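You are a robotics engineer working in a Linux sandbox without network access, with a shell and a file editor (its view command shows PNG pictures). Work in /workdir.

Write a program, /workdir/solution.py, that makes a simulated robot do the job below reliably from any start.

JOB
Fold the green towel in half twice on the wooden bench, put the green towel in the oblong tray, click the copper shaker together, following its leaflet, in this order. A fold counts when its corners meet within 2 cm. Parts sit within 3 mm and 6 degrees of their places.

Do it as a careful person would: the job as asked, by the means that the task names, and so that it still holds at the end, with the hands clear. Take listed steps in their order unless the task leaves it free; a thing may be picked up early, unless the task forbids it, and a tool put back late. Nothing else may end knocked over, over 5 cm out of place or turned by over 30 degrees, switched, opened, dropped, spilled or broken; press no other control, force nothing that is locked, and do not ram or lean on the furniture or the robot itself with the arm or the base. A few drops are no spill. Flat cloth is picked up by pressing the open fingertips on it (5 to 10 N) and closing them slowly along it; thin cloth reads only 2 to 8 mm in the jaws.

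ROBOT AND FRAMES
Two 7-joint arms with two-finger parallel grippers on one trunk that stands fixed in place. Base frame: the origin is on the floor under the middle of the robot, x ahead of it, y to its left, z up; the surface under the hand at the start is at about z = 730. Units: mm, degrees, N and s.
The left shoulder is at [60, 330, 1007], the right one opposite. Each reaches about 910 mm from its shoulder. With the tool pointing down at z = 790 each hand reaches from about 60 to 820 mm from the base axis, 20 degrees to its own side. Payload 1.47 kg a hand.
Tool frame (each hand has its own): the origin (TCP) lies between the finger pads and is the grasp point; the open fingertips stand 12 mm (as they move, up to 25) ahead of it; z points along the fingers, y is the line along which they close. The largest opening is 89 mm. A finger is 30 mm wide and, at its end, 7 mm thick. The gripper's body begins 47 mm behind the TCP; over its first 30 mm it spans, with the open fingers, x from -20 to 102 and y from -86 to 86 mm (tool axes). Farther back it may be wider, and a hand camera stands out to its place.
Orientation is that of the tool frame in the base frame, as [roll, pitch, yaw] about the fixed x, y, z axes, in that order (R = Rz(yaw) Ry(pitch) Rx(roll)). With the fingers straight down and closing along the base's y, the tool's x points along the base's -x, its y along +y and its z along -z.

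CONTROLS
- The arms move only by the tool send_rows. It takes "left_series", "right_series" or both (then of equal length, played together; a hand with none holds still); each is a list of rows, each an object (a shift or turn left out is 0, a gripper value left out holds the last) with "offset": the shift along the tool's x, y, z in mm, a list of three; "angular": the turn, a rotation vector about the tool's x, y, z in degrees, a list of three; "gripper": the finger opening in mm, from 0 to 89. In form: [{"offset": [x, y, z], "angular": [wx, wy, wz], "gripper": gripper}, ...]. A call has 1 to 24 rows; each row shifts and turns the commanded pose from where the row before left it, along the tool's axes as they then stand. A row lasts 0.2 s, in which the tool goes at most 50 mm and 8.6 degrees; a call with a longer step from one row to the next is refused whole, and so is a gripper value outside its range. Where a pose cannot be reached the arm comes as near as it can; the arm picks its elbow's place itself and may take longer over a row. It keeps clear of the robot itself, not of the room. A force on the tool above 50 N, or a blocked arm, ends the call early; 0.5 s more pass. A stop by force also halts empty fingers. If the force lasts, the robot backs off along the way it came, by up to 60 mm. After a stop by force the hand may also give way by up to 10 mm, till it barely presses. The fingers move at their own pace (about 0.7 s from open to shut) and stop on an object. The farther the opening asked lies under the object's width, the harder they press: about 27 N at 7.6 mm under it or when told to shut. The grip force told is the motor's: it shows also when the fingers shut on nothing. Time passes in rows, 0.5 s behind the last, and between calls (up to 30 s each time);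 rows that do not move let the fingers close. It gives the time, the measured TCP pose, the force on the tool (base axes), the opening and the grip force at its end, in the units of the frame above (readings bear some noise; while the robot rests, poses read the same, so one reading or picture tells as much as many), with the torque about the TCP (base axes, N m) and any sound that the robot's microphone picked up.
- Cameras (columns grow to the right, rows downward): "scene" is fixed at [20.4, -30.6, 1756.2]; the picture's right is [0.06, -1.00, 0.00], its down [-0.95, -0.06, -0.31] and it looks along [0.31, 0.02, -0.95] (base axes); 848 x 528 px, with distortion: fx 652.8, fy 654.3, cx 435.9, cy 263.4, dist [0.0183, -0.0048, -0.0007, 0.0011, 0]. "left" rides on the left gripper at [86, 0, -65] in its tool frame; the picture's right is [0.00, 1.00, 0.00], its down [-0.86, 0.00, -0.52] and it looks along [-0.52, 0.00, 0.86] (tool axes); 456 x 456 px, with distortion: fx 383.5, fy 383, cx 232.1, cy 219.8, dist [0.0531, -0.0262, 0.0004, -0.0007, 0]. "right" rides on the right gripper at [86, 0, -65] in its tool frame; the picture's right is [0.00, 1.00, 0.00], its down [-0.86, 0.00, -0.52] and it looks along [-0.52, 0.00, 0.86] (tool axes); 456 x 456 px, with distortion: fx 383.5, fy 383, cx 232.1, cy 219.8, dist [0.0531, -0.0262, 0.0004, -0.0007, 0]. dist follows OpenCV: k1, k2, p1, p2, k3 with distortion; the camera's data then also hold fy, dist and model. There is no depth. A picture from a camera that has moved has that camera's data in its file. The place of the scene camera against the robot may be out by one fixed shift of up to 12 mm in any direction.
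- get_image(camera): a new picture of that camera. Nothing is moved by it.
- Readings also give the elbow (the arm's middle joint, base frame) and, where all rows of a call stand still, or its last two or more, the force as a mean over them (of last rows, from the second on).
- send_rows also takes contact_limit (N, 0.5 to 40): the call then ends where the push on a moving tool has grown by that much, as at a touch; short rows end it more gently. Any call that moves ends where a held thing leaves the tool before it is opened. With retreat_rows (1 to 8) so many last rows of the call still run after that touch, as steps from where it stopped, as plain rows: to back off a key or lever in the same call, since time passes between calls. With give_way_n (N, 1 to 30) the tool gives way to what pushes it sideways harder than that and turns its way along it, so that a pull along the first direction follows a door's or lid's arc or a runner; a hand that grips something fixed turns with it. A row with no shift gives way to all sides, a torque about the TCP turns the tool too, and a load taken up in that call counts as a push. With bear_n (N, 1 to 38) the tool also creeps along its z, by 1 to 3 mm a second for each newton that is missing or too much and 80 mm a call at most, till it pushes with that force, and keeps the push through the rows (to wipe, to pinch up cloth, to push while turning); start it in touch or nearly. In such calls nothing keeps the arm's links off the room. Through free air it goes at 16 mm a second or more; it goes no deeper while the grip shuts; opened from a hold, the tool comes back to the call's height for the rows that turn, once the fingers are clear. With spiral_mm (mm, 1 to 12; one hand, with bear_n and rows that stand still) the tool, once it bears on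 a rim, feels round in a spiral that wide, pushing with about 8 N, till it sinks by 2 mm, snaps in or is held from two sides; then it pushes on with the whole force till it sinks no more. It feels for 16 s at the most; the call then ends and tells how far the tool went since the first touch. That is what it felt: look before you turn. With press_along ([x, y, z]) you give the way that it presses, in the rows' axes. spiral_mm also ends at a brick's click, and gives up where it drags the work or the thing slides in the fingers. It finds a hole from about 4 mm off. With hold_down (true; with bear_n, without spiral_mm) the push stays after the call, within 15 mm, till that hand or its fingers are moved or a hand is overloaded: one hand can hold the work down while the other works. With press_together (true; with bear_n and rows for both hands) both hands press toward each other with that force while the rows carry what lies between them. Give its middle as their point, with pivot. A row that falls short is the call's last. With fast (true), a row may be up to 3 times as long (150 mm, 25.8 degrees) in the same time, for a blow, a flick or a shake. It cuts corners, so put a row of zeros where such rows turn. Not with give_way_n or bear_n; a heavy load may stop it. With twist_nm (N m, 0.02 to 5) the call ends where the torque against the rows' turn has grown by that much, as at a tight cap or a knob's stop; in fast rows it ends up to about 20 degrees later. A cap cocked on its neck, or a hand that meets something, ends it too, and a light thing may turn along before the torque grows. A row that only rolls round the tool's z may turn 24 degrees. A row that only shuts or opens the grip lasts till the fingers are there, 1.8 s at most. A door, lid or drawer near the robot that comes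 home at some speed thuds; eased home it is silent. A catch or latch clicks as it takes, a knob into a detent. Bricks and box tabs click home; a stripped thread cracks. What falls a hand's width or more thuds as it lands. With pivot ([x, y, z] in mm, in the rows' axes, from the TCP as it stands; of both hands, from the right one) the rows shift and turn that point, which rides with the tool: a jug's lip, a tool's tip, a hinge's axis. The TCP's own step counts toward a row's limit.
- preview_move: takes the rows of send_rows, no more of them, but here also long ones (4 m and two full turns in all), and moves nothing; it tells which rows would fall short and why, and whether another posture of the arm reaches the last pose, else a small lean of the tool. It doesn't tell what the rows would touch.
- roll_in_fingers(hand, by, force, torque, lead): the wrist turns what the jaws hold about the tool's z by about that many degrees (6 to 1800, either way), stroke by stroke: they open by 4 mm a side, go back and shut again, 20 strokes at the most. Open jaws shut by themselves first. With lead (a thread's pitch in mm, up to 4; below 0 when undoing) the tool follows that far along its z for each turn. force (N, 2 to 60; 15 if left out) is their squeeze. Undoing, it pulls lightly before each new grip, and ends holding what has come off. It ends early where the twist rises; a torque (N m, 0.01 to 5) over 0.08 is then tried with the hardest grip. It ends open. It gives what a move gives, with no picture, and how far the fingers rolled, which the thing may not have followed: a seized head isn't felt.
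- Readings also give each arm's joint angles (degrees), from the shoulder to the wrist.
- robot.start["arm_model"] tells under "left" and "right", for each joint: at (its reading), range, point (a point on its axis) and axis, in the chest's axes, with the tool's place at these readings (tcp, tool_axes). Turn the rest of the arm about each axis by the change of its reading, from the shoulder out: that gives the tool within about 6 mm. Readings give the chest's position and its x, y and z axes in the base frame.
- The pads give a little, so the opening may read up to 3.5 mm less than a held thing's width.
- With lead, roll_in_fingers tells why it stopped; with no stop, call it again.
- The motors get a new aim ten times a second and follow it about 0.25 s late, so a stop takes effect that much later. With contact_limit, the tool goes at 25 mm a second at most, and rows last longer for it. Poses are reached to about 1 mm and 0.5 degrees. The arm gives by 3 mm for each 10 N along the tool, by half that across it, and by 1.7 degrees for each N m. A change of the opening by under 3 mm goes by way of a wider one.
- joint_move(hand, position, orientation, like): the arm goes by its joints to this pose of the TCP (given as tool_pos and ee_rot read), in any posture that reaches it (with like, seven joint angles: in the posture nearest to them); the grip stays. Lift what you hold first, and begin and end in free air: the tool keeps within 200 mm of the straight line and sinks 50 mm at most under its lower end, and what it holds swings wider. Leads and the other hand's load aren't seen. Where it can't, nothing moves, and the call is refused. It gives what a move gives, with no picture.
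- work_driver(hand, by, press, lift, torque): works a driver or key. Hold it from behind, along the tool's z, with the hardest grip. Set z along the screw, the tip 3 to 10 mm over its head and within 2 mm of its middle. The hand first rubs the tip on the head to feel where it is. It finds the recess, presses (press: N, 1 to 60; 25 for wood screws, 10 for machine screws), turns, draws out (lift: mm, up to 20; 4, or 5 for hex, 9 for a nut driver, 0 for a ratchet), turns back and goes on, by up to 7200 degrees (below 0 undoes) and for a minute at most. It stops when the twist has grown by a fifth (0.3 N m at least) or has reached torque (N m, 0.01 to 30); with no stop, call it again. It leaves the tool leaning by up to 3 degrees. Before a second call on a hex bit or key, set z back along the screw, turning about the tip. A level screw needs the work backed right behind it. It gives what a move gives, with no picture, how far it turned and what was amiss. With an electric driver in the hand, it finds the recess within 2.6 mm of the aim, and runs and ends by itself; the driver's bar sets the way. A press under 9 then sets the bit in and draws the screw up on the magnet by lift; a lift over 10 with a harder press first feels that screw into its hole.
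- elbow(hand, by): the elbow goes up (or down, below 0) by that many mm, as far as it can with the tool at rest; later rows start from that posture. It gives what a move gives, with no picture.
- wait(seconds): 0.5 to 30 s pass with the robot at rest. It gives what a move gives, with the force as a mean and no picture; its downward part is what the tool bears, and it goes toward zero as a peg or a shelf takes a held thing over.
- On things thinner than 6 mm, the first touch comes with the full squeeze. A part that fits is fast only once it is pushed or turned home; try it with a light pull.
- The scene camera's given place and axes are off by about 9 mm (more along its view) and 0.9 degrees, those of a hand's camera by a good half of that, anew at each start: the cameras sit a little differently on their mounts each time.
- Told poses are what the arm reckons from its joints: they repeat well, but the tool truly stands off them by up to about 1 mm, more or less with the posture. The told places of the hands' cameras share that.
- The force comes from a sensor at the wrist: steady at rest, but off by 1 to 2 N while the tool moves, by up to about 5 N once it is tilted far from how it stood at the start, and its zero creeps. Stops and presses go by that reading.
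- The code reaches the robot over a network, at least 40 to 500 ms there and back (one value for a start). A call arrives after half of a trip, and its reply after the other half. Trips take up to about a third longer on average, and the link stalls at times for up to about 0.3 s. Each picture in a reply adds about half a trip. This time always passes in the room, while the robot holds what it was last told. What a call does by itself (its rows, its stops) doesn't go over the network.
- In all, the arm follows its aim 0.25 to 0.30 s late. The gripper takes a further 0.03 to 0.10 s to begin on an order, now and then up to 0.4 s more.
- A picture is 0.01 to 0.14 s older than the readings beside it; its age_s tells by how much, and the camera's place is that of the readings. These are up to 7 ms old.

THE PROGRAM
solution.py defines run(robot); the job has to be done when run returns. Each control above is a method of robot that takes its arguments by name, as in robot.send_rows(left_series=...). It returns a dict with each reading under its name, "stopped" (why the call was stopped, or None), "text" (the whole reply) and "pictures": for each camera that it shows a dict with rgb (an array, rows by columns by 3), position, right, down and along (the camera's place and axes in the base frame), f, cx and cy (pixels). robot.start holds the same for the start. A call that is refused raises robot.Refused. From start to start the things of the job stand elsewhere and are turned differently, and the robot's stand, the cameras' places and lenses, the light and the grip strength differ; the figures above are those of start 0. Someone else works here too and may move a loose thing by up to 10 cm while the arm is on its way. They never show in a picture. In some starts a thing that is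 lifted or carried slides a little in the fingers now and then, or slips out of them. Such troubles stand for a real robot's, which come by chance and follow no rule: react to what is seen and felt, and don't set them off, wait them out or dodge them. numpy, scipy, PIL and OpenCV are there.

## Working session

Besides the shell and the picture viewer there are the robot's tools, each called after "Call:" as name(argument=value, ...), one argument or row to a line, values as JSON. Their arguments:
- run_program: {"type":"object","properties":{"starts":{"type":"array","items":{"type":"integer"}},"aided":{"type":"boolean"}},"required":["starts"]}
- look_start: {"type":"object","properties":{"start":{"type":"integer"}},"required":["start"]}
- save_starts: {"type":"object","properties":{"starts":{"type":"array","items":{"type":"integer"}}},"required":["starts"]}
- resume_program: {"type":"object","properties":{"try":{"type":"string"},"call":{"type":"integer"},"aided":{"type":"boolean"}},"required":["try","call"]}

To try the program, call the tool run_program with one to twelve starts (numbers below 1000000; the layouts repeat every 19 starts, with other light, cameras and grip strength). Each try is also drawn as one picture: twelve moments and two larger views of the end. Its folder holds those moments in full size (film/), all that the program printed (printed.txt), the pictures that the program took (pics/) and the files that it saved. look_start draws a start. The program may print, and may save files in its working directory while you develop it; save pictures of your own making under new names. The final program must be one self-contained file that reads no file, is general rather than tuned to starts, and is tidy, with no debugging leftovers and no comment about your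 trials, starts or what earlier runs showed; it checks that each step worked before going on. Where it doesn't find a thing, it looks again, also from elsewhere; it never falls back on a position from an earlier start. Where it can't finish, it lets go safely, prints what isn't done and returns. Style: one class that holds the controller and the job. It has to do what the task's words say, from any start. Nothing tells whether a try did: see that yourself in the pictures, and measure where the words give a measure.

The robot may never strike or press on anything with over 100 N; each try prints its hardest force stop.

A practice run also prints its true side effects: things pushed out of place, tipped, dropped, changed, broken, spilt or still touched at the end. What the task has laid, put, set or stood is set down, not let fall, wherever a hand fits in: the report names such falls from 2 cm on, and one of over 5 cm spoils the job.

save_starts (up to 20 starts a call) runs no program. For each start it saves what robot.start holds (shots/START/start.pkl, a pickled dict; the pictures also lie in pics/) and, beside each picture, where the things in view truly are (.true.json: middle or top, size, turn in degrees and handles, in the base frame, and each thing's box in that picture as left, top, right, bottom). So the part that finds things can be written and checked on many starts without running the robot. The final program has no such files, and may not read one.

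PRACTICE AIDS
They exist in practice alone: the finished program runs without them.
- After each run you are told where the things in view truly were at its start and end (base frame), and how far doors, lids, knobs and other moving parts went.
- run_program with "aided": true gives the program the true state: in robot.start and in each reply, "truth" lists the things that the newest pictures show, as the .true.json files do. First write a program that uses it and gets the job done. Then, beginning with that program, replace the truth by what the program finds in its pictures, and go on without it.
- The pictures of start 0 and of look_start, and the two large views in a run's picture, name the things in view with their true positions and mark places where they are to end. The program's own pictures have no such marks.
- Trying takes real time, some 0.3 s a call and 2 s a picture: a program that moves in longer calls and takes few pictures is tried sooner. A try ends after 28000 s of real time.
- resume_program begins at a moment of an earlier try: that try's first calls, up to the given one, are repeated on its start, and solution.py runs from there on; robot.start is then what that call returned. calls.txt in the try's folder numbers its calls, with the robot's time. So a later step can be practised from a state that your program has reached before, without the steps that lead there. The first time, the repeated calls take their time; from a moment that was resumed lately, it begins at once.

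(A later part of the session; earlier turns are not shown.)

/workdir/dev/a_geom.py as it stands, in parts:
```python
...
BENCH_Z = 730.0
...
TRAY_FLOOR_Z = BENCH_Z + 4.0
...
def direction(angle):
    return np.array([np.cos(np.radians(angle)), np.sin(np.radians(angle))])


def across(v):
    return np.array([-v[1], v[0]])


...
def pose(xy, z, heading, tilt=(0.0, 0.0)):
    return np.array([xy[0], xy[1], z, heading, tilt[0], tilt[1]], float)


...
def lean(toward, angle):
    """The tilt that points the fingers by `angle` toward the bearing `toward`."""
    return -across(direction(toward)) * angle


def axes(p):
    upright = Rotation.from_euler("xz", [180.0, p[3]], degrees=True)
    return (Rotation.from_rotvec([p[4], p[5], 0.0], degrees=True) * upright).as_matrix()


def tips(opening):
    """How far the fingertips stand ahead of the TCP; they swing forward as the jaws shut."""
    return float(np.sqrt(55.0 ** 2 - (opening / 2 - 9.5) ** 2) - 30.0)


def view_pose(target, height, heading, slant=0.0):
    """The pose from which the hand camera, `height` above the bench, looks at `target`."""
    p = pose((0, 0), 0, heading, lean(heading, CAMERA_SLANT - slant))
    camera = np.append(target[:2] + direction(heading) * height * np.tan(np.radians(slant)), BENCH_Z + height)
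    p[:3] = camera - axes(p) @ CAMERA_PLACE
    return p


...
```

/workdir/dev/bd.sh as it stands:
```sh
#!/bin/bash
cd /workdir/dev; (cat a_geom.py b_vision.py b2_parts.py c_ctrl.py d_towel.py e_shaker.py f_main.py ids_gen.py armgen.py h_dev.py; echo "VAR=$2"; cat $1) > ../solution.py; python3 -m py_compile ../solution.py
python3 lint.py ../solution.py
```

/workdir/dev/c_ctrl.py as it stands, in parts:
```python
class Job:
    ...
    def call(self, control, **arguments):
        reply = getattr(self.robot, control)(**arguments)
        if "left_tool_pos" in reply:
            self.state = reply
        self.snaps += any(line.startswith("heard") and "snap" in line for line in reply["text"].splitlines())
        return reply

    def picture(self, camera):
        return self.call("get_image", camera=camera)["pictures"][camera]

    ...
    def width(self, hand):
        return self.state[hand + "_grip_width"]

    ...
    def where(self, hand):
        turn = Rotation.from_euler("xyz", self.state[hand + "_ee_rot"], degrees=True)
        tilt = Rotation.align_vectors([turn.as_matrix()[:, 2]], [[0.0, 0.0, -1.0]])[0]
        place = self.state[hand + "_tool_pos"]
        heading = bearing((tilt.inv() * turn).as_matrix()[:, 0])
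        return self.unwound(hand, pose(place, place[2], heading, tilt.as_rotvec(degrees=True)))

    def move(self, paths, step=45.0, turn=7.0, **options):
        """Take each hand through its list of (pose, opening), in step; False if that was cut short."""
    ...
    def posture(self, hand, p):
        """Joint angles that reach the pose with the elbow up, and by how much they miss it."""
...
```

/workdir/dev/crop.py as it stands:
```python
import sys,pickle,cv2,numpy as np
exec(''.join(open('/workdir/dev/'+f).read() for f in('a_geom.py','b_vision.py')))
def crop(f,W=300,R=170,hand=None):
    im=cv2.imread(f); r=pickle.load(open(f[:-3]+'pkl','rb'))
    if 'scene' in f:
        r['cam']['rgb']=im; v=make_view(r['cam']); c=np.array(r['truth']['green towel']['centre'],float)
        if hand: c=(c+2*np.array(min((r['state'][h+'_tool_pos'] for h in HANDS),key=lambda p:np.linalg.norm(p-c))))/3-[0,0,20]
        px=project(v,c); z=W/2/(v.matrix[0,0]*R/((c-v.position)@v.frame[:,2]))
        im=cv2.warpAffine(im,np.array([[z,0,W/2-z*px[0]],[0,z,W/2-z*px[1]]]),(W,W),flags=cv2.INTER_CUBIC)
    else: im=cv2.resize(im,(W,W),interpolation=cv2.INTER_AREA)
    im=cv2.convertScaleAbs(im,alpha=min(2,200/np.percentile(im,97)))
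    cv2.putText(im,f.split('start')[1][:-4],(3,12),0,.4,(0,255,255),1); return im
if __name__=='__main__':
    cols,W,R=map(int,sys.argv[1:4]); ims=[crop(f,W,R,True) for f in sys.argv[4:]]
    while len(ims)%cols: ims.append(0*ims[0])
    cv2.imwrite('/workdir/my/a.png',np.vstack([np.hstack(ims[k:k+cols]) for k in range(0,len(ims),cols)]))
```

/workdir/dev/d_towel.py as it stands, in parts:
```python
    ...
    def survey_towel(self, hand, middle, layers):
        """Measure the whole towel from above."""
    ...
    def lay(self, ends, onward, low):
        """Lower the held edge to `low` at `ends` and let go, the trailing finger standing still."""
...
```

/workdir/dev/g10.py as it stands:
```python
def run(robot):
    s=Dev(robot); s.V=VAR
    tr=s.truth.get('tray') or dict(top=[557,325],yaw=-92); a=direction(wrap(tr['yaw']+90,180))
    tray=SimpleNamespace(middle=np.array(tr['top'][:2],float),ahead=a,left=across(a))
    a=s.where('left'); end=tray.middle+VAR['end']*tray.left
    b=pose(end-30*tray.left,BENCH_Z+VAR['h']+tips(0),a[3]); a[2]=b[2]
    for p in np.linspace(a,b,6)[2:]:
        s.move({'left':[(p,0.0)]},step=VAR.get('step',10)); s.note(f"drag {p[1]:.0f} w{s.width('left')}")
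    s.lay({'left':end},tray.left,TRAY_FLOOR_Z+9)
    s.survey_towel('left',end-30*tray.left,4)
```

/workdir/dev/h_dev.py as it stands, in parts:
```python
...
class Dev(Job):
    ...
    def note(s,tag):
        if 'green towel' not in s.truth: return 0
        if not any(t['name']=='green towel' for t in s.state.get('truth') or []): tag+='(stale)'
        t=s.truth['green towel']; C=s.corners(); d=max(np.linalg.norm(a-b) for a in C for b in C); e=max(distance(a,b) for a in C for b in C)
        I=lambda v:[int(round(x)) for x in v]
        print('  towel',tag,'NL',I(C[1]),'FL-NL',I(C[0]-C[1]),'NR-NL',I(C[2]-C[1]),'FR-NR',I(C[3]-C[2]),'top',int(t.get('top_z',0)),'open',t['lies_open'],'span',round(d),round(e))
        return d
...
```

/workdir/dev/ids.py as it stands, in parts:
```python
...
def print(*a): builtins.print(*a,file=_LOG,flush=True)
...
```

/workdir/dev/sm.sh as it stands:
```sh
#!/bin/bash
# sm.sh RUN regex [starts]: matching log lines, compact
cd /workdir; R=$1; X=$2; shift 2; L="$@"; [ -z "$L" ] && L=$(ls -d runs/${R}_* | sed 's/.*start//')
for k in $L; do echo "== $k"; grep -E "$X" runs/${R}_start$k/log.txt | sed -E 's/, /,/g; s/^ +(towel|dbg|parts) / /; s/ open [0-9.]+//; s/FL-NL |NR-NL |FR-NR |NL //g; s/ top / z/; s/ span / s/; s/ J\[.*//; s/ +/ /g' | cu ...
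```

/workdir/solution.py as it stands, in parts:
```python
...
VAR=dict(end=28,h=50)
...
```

Call:
resume_program(
  try="042_start13",
  call=110,
  aided=true,
)

```text
start 13: the program ran to its end; ended at 215 s after 10 calls; force stops 0; side effects: none; picture: runs/043_start13/film.png
truly, at the start (base frame, mm): green towel middle [610.0, -12.0, 731.0], its own corners [[770.0, 201.0, 731.0], [470.0, 207.0, 731.0], [457.0, -215.0, 731.0], [757.0, -221.0, 732.0]], 100% lying open; wooden bench top [699.0, -301.0, 730.0], turned 90.0 degrees; tray top [557.0, 325.0, 734.0], turned -92.0 degrees; shaker boot middle [616.0, -306.0, 739.0], turned -133.0 degrees; shaker tin middle [642.0, -427.0, 774.0], turned -113.0 degrees; strainer middle [518.0, -366.0, 737.0], turned -82.0 degrees; shaker dome middle [738.0, -314.0, 751.0], turned 172.0 degrees; shaker cap middle [448.0, -403.0, 739.0], turned 95.0 degrees; blue box inner wall middle [578.0, -501.0, 731.0], turned to 0.0 degrees (shut 90.0, open 0.0); blue box right front ear middle [463.0, -554.0, 731.0], turned to -0.0 degrees (shut 90.0, open 0.0); blue box wall top middle [578.0, -528.0, 731.0], turned to -0.0 degrees (shut 90.0, open 0.0); blue box front wall middle [578.0, -555.0, 731.0], turned to -0.0 degrees (shut 90.0, open 0.0); blue box right side middle [463.0, -666.0, 731.0], turned to 0.0 degrees (shut 90.0, open 0.0)
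truly, at the end (base frame, mm): green towel middle [560.0, 316.0, 742.0], its own corners [[459.0, 246.0, 740.0], [467.0, 231.0, 741.0], [462.0, 261.0, 742.0], [458.0, 260.0, 738.0]], 27% lying open; wooden bench top [699.0, -301.0, 730.0], turned 90.0 degrees; tray top [557.0, 325.0, 734.0], turned -92.0 degrees; shaker boot middle [616.0, -306.0, 739.0], turned -133.0 degrees; shaker tin middle [642.0, -427.0, 774.0], turned -113.0 degrees; strainer middle [518.0, -366.0, 737.0], turned -82.0 degrees; shaker dome middle [738.0, -314.0, 751.0], turned 172.0 degrees; shaker cap middle [448.0, -403.0, 739.0], turned 95.0 degrees; oblong tray middle [557.0, 325.0, 740.0], turned -92.0 degrees; ring handle middle [555.0, 530.0, 760.0], turned 90.0 degrees; green shot cup middle [640.0, 530.0, 758.0], turned 90.0 degrees; blue box right front ear middle [463.0, -554.0, 731.0], turned to -0.0 degrees (shut 90.0, open 0.0); yellow shot cup middle [720.0, 530.0, 758.0], turned 90.0 degrees; cover ring middle [555.0, 605.0, 736.0], turned 90.0 degrees; blue shot cup middle [640.0, 605.0, 758.0], turned 90.0 degrees; blue box right side middle [463.0, -666.0, 731.0], turned to 0.0 degrees (shut 90.0, open 0.0)
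truly, parts that move: blue box inner wall turns from 90 (shut) to 0 (open) degrees: 0 at the start, 0 to 0 on the way, 0 at the end; blue box right front ear turns from 90 (shut) to 0 (open) degrees: -0 at the start, -0 to -0 on the way, -0 at the end; blue box wall top turns from 90 (shut) to 0 (open) degrees: -0 at the start, -0 to -0 on the way, -0 at the end; blue box front wall turns from 90 (shut) to 0 (open) degrees: -0 at the start, -0 to -0 on the way, -0 at the end; blue box right side turns from 90 (shut) to 0 (open) degrees: 0 at the start, 0 to 0 on the way, 0 at the end
```

```bash
cd /workdir/dev; W=100 ./sm.sh 043 '  towel|!!'; ./bd.sh g10.py "dict(end=28,h=88)"
```

```text
== 13
 drag 156 w10.0 [455,74,731] [-1,-3,2] [5,7,5] [-4,1,-2] z814 s12 12
 drag 212 w10.0 [456,129,731] [-1,-2,3] [4,9,6] [-4,1,-2] z814 s12 12
 drag 267 w10.0 [461,166,731] [-4,8,1] [0,21,5] [-4,1,-2] z815 s23 22
 drag 323 w10.0 [466,227,756] [-8,8,-9] [-4,20,-13] [-4,1,-2] z814 s27 22
 down [467,231,741] [-7,15,0] [-4,30,0] [-4,0,-3] z778 s31 31
 opened [467,231,741] [-8,15,-1] [-5,30,1] [-4,-1,-4] z775 s31 30
```

Call:
resume_program(
  try="035_start13",
  call=99,
  aided=true,
)

```text
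start 13: the program ran to its end; ended at 213 s after 10 calls; force stops 0; side effects: none; picture: runs/044_start13/film.png
truly, at the start (base frame, mm): green towel middle [610.0, -12.0, 731.0], its own corners [[770.0, 201.0, 731.0], [470.0, 207.0, 731.0], [457.0, -215.0, 731.0], [757.0, -221.0, 732.0]], 100% lying open; wooden bench top [699.0, -301.0, 730.0], turned 90.0 degrees; tray top [557.0, 325.0, 734.0], turned -92.0 degrees; shaker boot middle [616.0, -306.0, 739.0], turned -133.0 degrees; shaker tin middle [642.0, -427.0, 774.0], turned -113.0 degrees; strainer middle [518.0, -366.0, 737.0], turned -82.0 degrees; shaker dome middle [738.0, -314.0, 751.0], turned 172.0 degrees; shaker cap middle [448.0, -403.0, 739.0], turned 95.0 degrees; blue box inner wall middle [578.0, -501.0, 731.0], turned to 0.0 degrees (shut 90.0, open 0.0); blue box right front ear middle [463.0, -554.0, 731.0], turned to -0.0 degrees (shut 90.0, open 0.0); blue box wall top middle [578.0, -528.0, 731.0], turned to -0.0 degrees (shut 90.0, open 0.0); blue box front wall middle [578.0, -555.0, 731.0], turned to -0.0 degrees (shut 90.0, open 0.0); blue box right side middle [463.0, -666.0, 731.0], turned to 0.0 degrees (shut 90.0, open 0.0)
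truly, at the end (base frame, mm): green towel middle [558.0, 327.0, 742.0], its own corners [[458.0, 250.0, 741.0], [462.0, 244.0, 735.0], [464.0, 268.0, 741.0], [459.0, 266.0, 738.0]], 26% lying open; wooden bench top [699.0, -301.0, 730.0], turned 90.0 degrees; tray top [557.0, 325.0, 734.0], turned -92.0 degrees; shaker boot middle [616.0, -306.0, 739.0], turned -133.0 degrees; shaker tin middle [642.0, -427.0, 774.0], turned -113.0 degrees; strainer middle [518.0, -366.0, 737.0], turned -82.0 degrees; shaker dome middle [738.0, -314.0, 751.0], turned 172.0 degrees; shaker cap middle [448.0, -403.0, 739.0], turned 95.0 degrees; oblong tray middle [557.0, 325.0, 740.0], turned -92.0 degrees; ring handle middle [555.0, 530.0, 760.0], turned 90.0 degrees; green shot cup middle [640.0, 530.0, 758.0], turned 90.0 degrees; blue box right front ear middle [463.0, -554.0, 731.0], turned to -0.0 degrees (shut 90.0, open 0.0); yellow shot cup middle [720.0, 530.0, 758.0], turned 90.0 degrees; cover ring middle [555.0, 605.0, 736.0], turned 90.0 degrees; blue shot cup middle [640.0, 605.0, 758.0], turned 90.0 degrees; blue box right side middle [463.0, -666.0, 731.0], turned to 0.0 degrees (shut 90.0, open 0.0)
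truly, parts that move: blue box inner wall turns from 90 (shut) to 0 (open) degrees: 0 at the start, 0 to 0 on the way, 0 at the end; blue box right front ear turns from 90 (shut) to 0 (open) degrees: -0 at the start, -0 to -0 on the way, -0 at the end; blue box wall top turns from 90 (shut) to 0 (open) degrees: -0 at the start, -0 to -0 on the way, -0 at the end; blue box front wall turns from 90 (shut) to 0 (open) degrees: -0 at the start, -0 to -0 on the way, -0 at the end; blue box right side turns from 90 (shut) to 0 (open) degrees: 0 at the start, 0 to 0 on the way, 0 at the end
```

```bash
cd /workdir/dev; W=100 ./sm.sh 044 '  towel|!!'
```

```text
== 13
 drag 156 w10.0 [456,101,731] [-1,-1,3] [5,15,5] [-4,2,-1] z850 s18 18
 drag 212 w10.0 [457,154,731] [-2,0,4] [6,15,6] [-4,2,-2] z850 s18 17
 drag 267 w10.0 [459,187,731] [-1,3,2] [9,21,14] [-4,-1,-3] z850 s27 23
 drag 323 w10.0 [462,244,735] [-3,6,3] [6,26,6] [-3,-2,-2] z849 s27 27
 down [462,244,735] [-4,6,6] [-1,23,6] [-1,-1,-2] z776 s24 23
 opened [462,244,735] [-4,6,6] [2,24,6] [-5,-2,-3] z768 s25 24
```

```bash
cd /workdir/dev; cat > g11.py <<'E'
def run(robot):
    s=Dev(robot); s.V=VAR
    a=s.where('left'); c=np.array([560.,60.]); z=BENCH_Z+110
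    s.move({'left':[(pose(c,z+25,a[3]),0),(pose(c,z+25,-120),0),(pose(c,z+25,-120,lean(150,35)),0)]},step=15,turn=6); s.note(f"w{s.width('left')}")
    p=s.where('left'); tip=p[:3]+axes(p)[:,2]*22
    def see(hd,sl,d):
        q=view_pose(tip[:2],d*np.cos(np.radians(sl)),hd,sl); q[2]+=tip[2]-BENCH_Z; print(q.round(),s.posture('right',q)[1])
        try: s.call('joint_move',hand='right',position=q[:3].tolist(),like=s.posture('right',q)[0].tolist(),orientation=Rotation.from_matrix(axes(q)).as_euler('xyz',degrees=True).tolist())
        except robot.Refused: pass
        s.picture('right')
    s.move({'left':[(pose(c,z+25,-175,lean(-85,35)),0)]},step=15,turn=6)
    p=s.where('left'); tip=p[:3]+axes(p)[:,2]*22
    see(95,-50,185); see(60,-50,185); see(130,-50,185)
E
sed -i 's/,(pose(c,z+25,-120,lean(150,35)),0)//' g11.py; ./bd.sh g11.py "dict()"; python3 mock.py 13 035; grep -v '^#' /tmp/mock/log.txt | cut -c1-100
```

```text
mock calls 9
    !! 
    !! 
  towel w4 NL [463, 229, 754] FL-NL [-3, 5, -5] NR-NL [3, 25, -10] FR-NR [-3, -4, -3] top 768 open 0
    !! 
[569. -43. 871.  95.  81.   7.] 0.014030753732387678
    !! 
[516. -31. 871.  60.  70. -41.] 0.014030753732348425
    !! 
[619. -22. 871. 130.  62.  52.] 13.831756970895304
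    !! 
```

Call:
resume_program(
  try="035_start13",
  call=99,
  aided=true,
)

```text
start 13: the program ran to its end; ended at 210 s after 9 calls; force stops 0; side effects: sk towel is still touched; picture: runs/045_start13/film.png
truly, at the start (base frame, mm): green towel middle [610.0, -12.0, 731.0], its own corners [[770.0, 201.0, 731.0], [470.0, 207.0, 731.0], [457.0, -215.0, 731.0], [757.0, -221.0, 732.0]], 100% lying open; wooden bench top [699.0, -301.0, 730.0], turned 90.0 degrees; tray top [557.0, 325.0, 734.0], turned -92.0 degrees; shaker boot middle [616.0, -306.0, 739.0], turned -133.0 degrees; shaker tin middle [642.0, -427.0, 774.0], turned -113.0 degrees; strainer middle [518.0, -366.0, 737.0], turned -82.0 degrees; shaker dome middle [738.0, -314.0, 751.0], turned 172.0 degrees; shaker cap middle [448.0, -403.0, 739.0], turned 95.0 degrees; blue box inner wall middle [578.0, -501.0, 731.0], turned to 0.0 degrees (shut 90.0, open 0.0); blue box right front ear middle [463.0, -554.0, 731.0], turned to -0.0 degrees (shut 90.0, open 0.0); blue box wall top middle [578.0, -528.0, 731.0], turned to -0.0 degrees (shut 90.0, open 0.0); blue box front wall middle [578.0, -555.0, 731.0], turned to -0.0 degrees (shut 90.0, open 0.0); blue box right side middle [463.0, -666.0, 731.0], turned to 0.0 degrees (shut 90.0, open 0.0)
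truly, at the end (base frame, mm): green towel middle [558.0, 42.0, 800.0], its own corners [[602.0, 95.0, 731.0], [595.0, 93.0, 731.0], [614.0, 84.0, 737.0], [608.0, 81.0, 735.0]], 9% lying open; wooden bench top [699.0, -301.0, 730.0], turned 90.0 degrees; tray top [557.0, 325.0, 734.0], turned -92.0 degrees; shaker boot middle [616.0, -306.0, 739.0], turned -133.0 degrees; shaker tin middle [642.0, -427.0, 774.0], turned -113.0 degrees; strainer middle [518.0, -366.0, 737.0], turned -82.0 degrees; shaker dome middle [738.0, -314.0, 751.0], turned 172.0 degrees; shaker cap middle [448.0, -403.0, 739.0], turned 95.0 degrees; oblong tray middle [557.0, 325.0, 740.0], turned -92.0 degrees; shaker leaflet middle [902.0, -220.0, 863.0], turned -90.0 degrees
truly, parts that move: blue box inner wall turns from 90 (shut) to 0 (open) degrees: 0 at the start, 0 to 0 on the way, 0 at the end; blue box right front ear turns from 90 (shut) to 0 (open) degrees: -0 at the start, -0 to -0 on the way, -0 at the end; blue box wall top turns from 90 (shut) to 0 (open) degrees: -0 at the start, -0 to -0 on the way, -0 at the end; blue box front wall turns from 90 (shut) to 0 (open) degrees: -0 at the start, -0 to -0 on the way, -0 at the end; blue box right side turns from 90 (shut) to 0 (open) degrees: 0 at the start, 0 to 0 on the way, 0 at the end
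```

```bash
cd /workdir; W=100 dev/sm.sh 045 '  towel|!!|REF'; python3 dev/crop.py 3 520 170 runs/045_start13/p*_right.png
```

```text
== 13
 w8.8 [520,122,731] [3,7,2] [26,10,7] [-7,-8,-3] z872 s29 28
REFUSED see<run joint_move it found no way there; nothing moved
```

View /workdir/my/a.png

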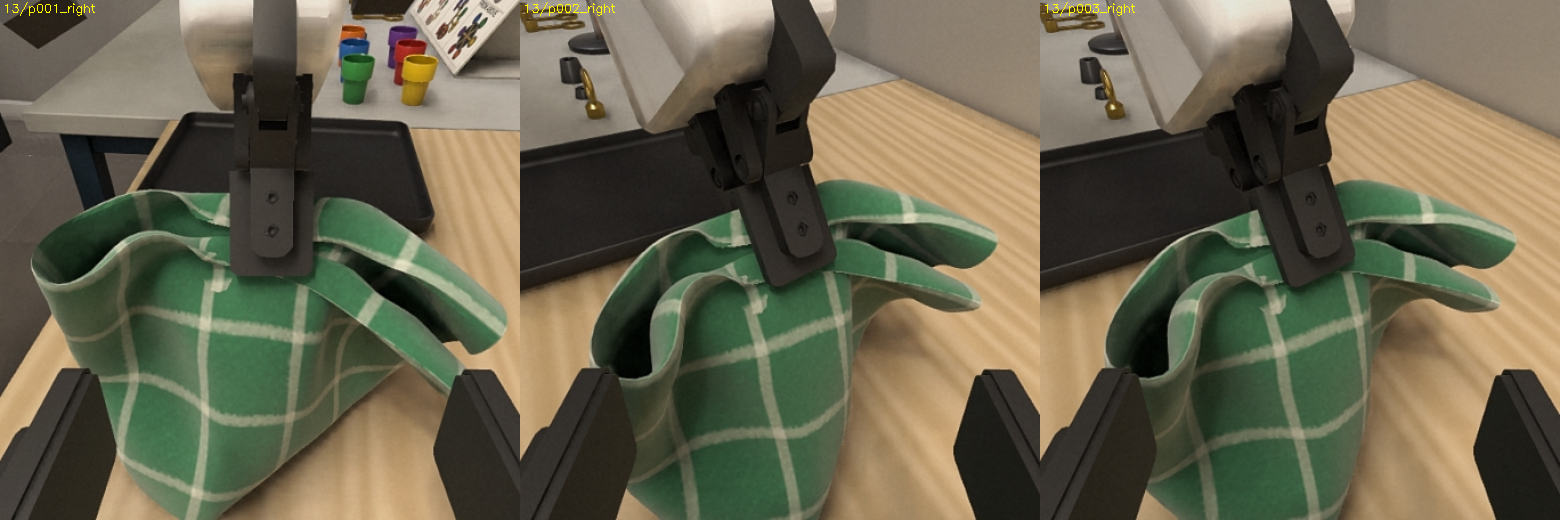

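```bash
cd /workdir/dev; cat > g10.py <<'E'
def run(robot):
    s=Dev(robot); s.V=VAR
    x,y,yaw=VAR['tray']; a=direction(yaw); tray=SimpleNamespace(middle=np.array([x,y],float),ahead=a,left=across(a))
    a=s.where('left'); P=VAR['P']
    s.move({'left':[(pose(a[:2]+20*tray.left,BENCH_Z+P[0][1]+tips(0),a[3]),0.0)]},step=10); s.note(f"up w{s.width('left')}")
    for y,h in P:
        s.move({'left':[(pose(tray.middle+y*tray.left,BENCH_Z+h+tips(0),a[3]),0.0)]},step=VAR.get('step',10)); s.note(f"drag {y} {h} w{s.width('left')}")
    end=tray.middle+VAR['end']*tray.left
    s.lay({'left':end},tray.left,TRAY_FLOOR_Z+9)
    s.survey_towel('left',end-30*tray.left,4)
E
./bd.sh g10.py "dict(tray=(557,325,-2),end=22,P=[(-90,130),(-45,130),(-30,95),(-5,60),(12,35)])"; grep -B1 -E 'towel lifted w' ../runs/032_start6/log.txt | head -1 | cut -c1-50;  grep 'tray err' ../runs/032_start6/log.txt | head -1
```

```text
#98 [lay_in_tray<do]  t=231.4 l [388.8, 102.0, 799
  tray err [2. 2.] 0 [390.0, 373.0]
```

Call:
resume_program(
  try="035_start13",
  call=99,
  aided=true,
)

```text
start 13: the program ran to its end; ended at 216 s after 12 calls; force stops 0; side effects: none; picture: runs/046_start13/film.png
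truly, at the start (base frame, mm): green towel middle [610.0, -12.0, 731.0], its own corners [[770.0, 201.0, 731.0], [470.0, 207.0, 731.0], [457.0, -215.0, 731.0], [757.0, -221.0, 732.0]], 100% lying open; wooden bench top [699.0, -301.0, 730.0], turned 90.0 degrees; tray top [557.0, 325.0, 734.0], turned -92.0 degrees; shaker boot middle [616.0, -306.0, 739.0], turned -133.0 degrees; shaker tin middle [642.0, -427.0, 774.0], turned -113.0 degrees; strainer middle [518.0, -366.0, 737.0], turned -82.0 degrees; shaker dome middle [738.0, -314.0, 751.0], turned 172.0 degrees; shaker cap middle [448.0, -403.0, 739.0], turned 95.0 degrees; blue box inner wall middle [578.0, -501.0, 731.0], turned to 0.0 degrees (shut 90.0, open 0.0); blue box right front ear middle [463.0, -554.0, 731.0], turned to -0.0 degrees (shut 90.0, open 0.0); blue box wall top middle [578.0, -528.0, 731.0], turned to -0.0 degrees (shut 90.0, open 0.0); blue box front wall middle [578.0, -555.0, 731.0], turned to -0.0 degrees (shut 90.0, open 0.0); blue box right side middle [463.0, -666.0, 731.0], turned to 0.0 degrees (shut 90.0, open 0.0)
truly, at the end (base frame, mm): green towel middle [552.0, 322.0, 749.0], its own corners [[479.0, 247.0, 736.0], [487.0, 254.0, 735.0], [481.0, 258.0, 739.0], [485.0, 256.0, 739.0]], 20% lying open; wooden bench top [699.0, -301.0, 730.0], turned 90.0 degrees; tray top [557.0, 325.0, 734.0], turned -92.0 degrees; shaker boot middle [616.0, -306.0, 739.0], turned -133.0 degrees; shaker tin middle [642.0, -427.0, 774.0], turned -113.0 degrees; strainer middle [518.0, -366.0, 737.0], turned -82.0 degrees; shaker dome middle [738.0, -314.0, 751.0], turned 172.0 degrees; shaker cap middle [448.0, -403.0, 739.0], turned 95.0 degrees; oblong tray middle [557.0, 325.0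, 740.0], turned -92.0 degrees; ring handle middle [555.0, 530.0, 760.0], turned 90.0 degrees; green shot cup middle [640.0, 530.0, 758.0], turned 90.0 degrees; blue box right front ear middle [463.0, -554.0, 731.0], turned to -0.0 degrees (shut 90.0, open 0.0); yellow shot cup middle [720.0, 530.0, 758.0], turned 90.0 degrees; cover ring middle [555.0, 605.0, 736.0], turned 90.0 degrees; blue shot cup middle [640.0, 605.0, 758.0], turned 90.0 degrees; blue box right side middle [463.0, -666.0, 731.0], turned to 0.0 degrees (shut 90.0, open 0.0)
truly, parts that move: blue box inner wall turns from 90 (shut) to 0 (open) degrees: 0 at the start, 0 to 0 on the way, 0 at the end; blue box right front ear turns from 90 (shut) to 0 (open) degrees: -0 at the start, -0 to -0 on the way, -0 at the end; blue box wall top turns from 90 (shut) to 0 (open) degrees: -0 at the start, -0 to -0 on the way, -0 at the end; blue box front wall turns from 90 (shut) to 0 (open) degrees: -0 at the start, -0 to -0 on the way, -0 at the end; blue box right side turns from 90 (shut) to 0 (open) degrees: 0 at the start, 0 to 0 on the way, 0 at the end
```

Call:
resume_program(
  try="042_start13",
  call=110,
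  aided=true,
)

```text
start 13: the program ran to its end; ended at 219 s after 12 calls; force stops 0; side effects: none; picture: runs/047_start13/film.png
truly, at the start (base frame, mm): green towel middle [610.0, -12.0, 731.0], its own corners [[770.0, 201.0, 731.0], [470.0, 207.0, 731.0], [457.0, -215.0, 731.0], [757.0, -221.0, 732.0]], 100% lying open; wooden bench top [699.0, -301.0, 730.0], turned 90.0 degrees; tray top [557.0, 325.0, 734.0], turned -92.0 degrees; shaker boot middle [616.0, -306.0, 739.0], turned -133.0 degrees; shaker tin middle [642.0, -427.0, 774.0], turned -113.0 degrees; strainer middle [518.0, -366.0, 737.0], turned -82.0 degrees; shaker dome middle [738.0, -314.0, 751.0], turned 172.0 degrees; shaker cap middle [448.0, -403.0, 739.0], turned 95.0 degrees; blue box inner wall middle [578.0, -501.0, 731.0], turned to 0.0 degrees (shut 90.0, open 0.0); blue box right front ear middle [463.0, -554.0, 731.0], turned to -0.0 degrees (shut 90.0, open 0.0); blue box wall top middle [578.0, -528.0, 731.0], turned to -0.0 degrees (shut 90.0, open 0.0); blue box front wall middle [578.0, -555.0, 731.0], turned to -0.0 degrees (shut 90.0, open 0.0); blue box right side middle [463.0, -666.0, 731.0], turned to 0.0 degrees (shut 90.0, open 0.0)
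truly, at the end (base frame, mm): green towel middle [558.0, 327.0, 750.0], its own corners [[506.0, 245.0, 735.0], [474.0, 278.0, 745.0], [526.0, 233.0, 763.0], [534.0, 238.0, 751.0]], 19% lying open; wooden bench top [699.0, -301.0, 730.0], turned 90.0 degrees; tray top [557.0, 325.0, 734.0], turned -92.0 degrees; shaker boot middle [616.0, -306.0, 739.0], turned -133.0 degrees; shaker tin middle [642.0, -427.0, 774.0], turned -113.0 degrees; strainer middle [518.0, -366.0, 737.0], turned -82.0 degrees; shaker dome middle [738.0, -314.0, 751.0], turned 172.0 degrees; shaker cap middle [448.0, -403.0, 739.0], turned 95.0 degrees; oblong tray middle [557.0, 325.0, 740.0], turned -92.0 degrees; ring handle middle [555.0, 530.0, 760.0], turned 90.0 degrees; green shot cup middle [640.0, 530.0, 758.0], turned 90.0 degrees; blue box right front ear middle [463.0, -554.0, 731.0], turned to -0.0 degrees (shut 90.0, open 0.0); yellow shot cup middle [720.0, 530.0, 758.0], turned 90.0 degrees; cover ring middle [555.0, 605.0, 736.0], turned 90.0 degrees; blue shot cup middle [640.0, 605.0, 758.0], turned 90.0 degrees; blue box right side middle [463.0, -666.0, 731.0], turned to 0.0 degrees (shut 90.0, open 0.0)
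truly, parts that move: blue box inner wall turns from 90 (shut) to 0 (open) degrees: 0 at the start, 0 to 0 on the way, 0 at the end; blue box right front ear turns from 90 (shut) to 0 (open) degrees: -0 at the start, -0 to -0 on the way, -0 at the end; blue box wall top turns from 90 (shut) to 0 (open) degrees: -0 at the start, -0 to -0 on the way, -0 at the end; blue box front wall turns from 90 (shut) to 0 (open) degrees: -0 at the start, -0 to -0 on the way, -0 at the end; blue box right side turns from 90 (shut) to 0 (open) degrees: 0 at the start, 0 to 0 on the way, 0 at the end
```

```bash
cd /workdir/dev; W=100 ./sm.sh 046 '  towel|!!'; W=100 ./sm.sh 047 '  towel|!!'
```

```text
== 13
 up w10.0 [482,39,731] [-7,-2,3] [-8,-4,32] [5,1,-12] z891 s33 9
 drag -90 130 w10.0 [467,211,731] [-4,-1,6] [6,2,32] [9,7,-14] z892 s33 21
 drag -45 130 w10.0 [487,254,735] [-9,-1,1] [-9,-10,31] [7,4,-14] z893 s34 13
 drag -30 95 w10.0 [487,254,735] [-10,-2,0] [-15,7,3] [14,1,0] z857 s17 17
 drag -5 60 w10.0 [487,254,735] [-10,-2,0] [-16,0,1] [15,5,2] z822 s16 16
 drag 12 35 w10.0 [487,254,735] [-10,-2,0] [-15,-1,1] [14,6,2] z797 s15 15
 down [487,254,735] [-8,-5,1] [-6,2,11] [7,0,-8] z783 s13 11
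 opened [487,254,735] [-8,-7,1] [-6,4,4] [4,-2,0] z779 s12 11
== 13
 up w10.0 [477,67,731] [17,-48,8] [15,-76,45] [0,3,-5] z894 s90 77
 drag -90 130 w10.0 [464,222,736] [56,-49,8] [35,-64,42] [1,0,-3] z894 s84 74
 drag -45 130 w10.0 [480,263,735] [28,-25,1] [18,-54,38] [-2,5,-5] z895 s68 57
 drag -30 95 w9.5 [477,268,735] [31,-25,0] [25,-53,15] [-6,4,2] z859 s60 59
 drag -5 60 w9.5 [475,274,740] [34,-31,-5] [43,-59,12] [-6,6,1] z825 s74 73
 drag 12 35 w9.5 [477,278,751] [32,-35,-16] [52,-60,15] [0,6,-11] z801 s81 79
 down [474,278,745] [34,-33,-7] [59,-42,32] [4,1,-11] z787 s79 75
 opened [474,278,745] [32,-33,-10] [52,-45,18] [8,5,-12] z786 s72 72
```

```bash
cd /workdir/dev; ls; wc -l a_geom.py b_vision.py b2_parts.py c_ctrl.py d_towel.py e_shaker.py f_main.py g_run.py; cat bd.sh; cat m1.py; cat f_main.py g_run.py
```

```text
a_geom.py
armgen.py
b2_parts.py
b_vision.py
bd.sh
c_ctrl.py
core0.py
crop.py
d_towel.py
d_towel_035.py
d_towel_old.py
devmix.py
e1.py
e10.py
e2.py
e3.py
e4.py
e5.py
e6.py
e7.py
e8.py
e9.py
e_shaker.py
e_shaker_old.py
ed.py
f1.py
f2.py
f2s.py
f3.py
f4.py
f5.py
f_main.py
g1.py
g10.py
g11.py
g2.py
g3.py
g4.py
g5.py
g6.py
g7.py
g8.py
g9.py
g_run.py
h_dev.py
ids.py
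ids_gen.py
last.sh
lg.sh
lib0.py
lint.py
m1.py
mk.sh
ml.py
mock.py
mont.py
obj.py
off.py
pc.py
sm.sh
st.py
t1.py
t2.py
t3.py
t4.py
t5.py
t6.py
t7.py
t8.py
t9.py
tl.sh
tr.py
tw.sh
vis0.py
ws.sh
x6.py
  122 a_geom.py
  185 b_vision.py
  186 b2_parts.py
  135 c_ctrl.py
  318 d_towel.py
  262 e_shaker.py
   34 f_main.py
    9 g_run.py
 1251 total
#!/bin/bash
cd /workdir/dev; (cat a_geom.py b_vision.py b2_parts.py c_ctrl.py d_towel.py e_shaker.py f_main.py ids_gen.py armgen.py h_dev.py; echo "VAR=$2"; cat $1) > ../solution.py; python3 -m py_compile ../solution.py
python3 lint.py ../solution.py
def run(robot):
    s=Dev(robot); s.V={**VAR.get('all',{}),**VAR.get(s.k,{})}; print(s.k,s.V)
    try: s.do(); print('ALL OK')
    except (RuntimeError,robot.Refused) as e: print('FAIL',e)
    s.stand_clear()

    # ------------------------------------------------------------ the job

    def do(self):
        self.rise(HANDS, 330)
        self.park("right")
        self.park("left")
        middle = self.find_towel()
        self.calibrate("left", middle)
        self.find_tray(middle + [0.0, 330.0])
        self.park("left")
        self.calibrate("right", middle)
        beside = middle - [0.0, 345.0]
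        self.find_parts(PARTS[0], beside)
        towel = self.survey_towel("right", middle, 1)
        bench_edge = see_bench_edge(towel)
        towel = self.first_fold(self.free_towel(self.draw_near(towel, bench_edge)))
        towel = self.second_fold(self.make_room(towel, bench_edge))
        self.left_to_do.pop(0)
        self.lay_in_tray(towel)
        self.left_to_do.pop(0)
        if self.V.get("shaker", 1): self.build_shaker(beside, middle)
        self.left_to_do.pop(0)

    def stand_clear(self):
        """Let go of whatever is held, close above where it rests, and take both hands away."""
        for hand in HANDS:
            if self.state[hand + "_grasp_force"] > 2:
                here = self.where(hand)
                self.move({hand: [(pose(here, BENCH_Z + 8 + tips(self.width(hand)), here[3]), None)]},
                          step=5, contact_limit=4.0)
                self.grip([hand], min(self.width(hand) + 18, OPEN))
        for hand in HANDS:
            self.park(hand)


def run(robot):
    job = Job(robot)
    try:
        job.do()
    except (RuntimeError, robot.Refused) as trouble:
        print(f"Stopped, as {trouble}. Not done: {', '.join(job.left_to_do)}.")
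    job.stand_clear()
```

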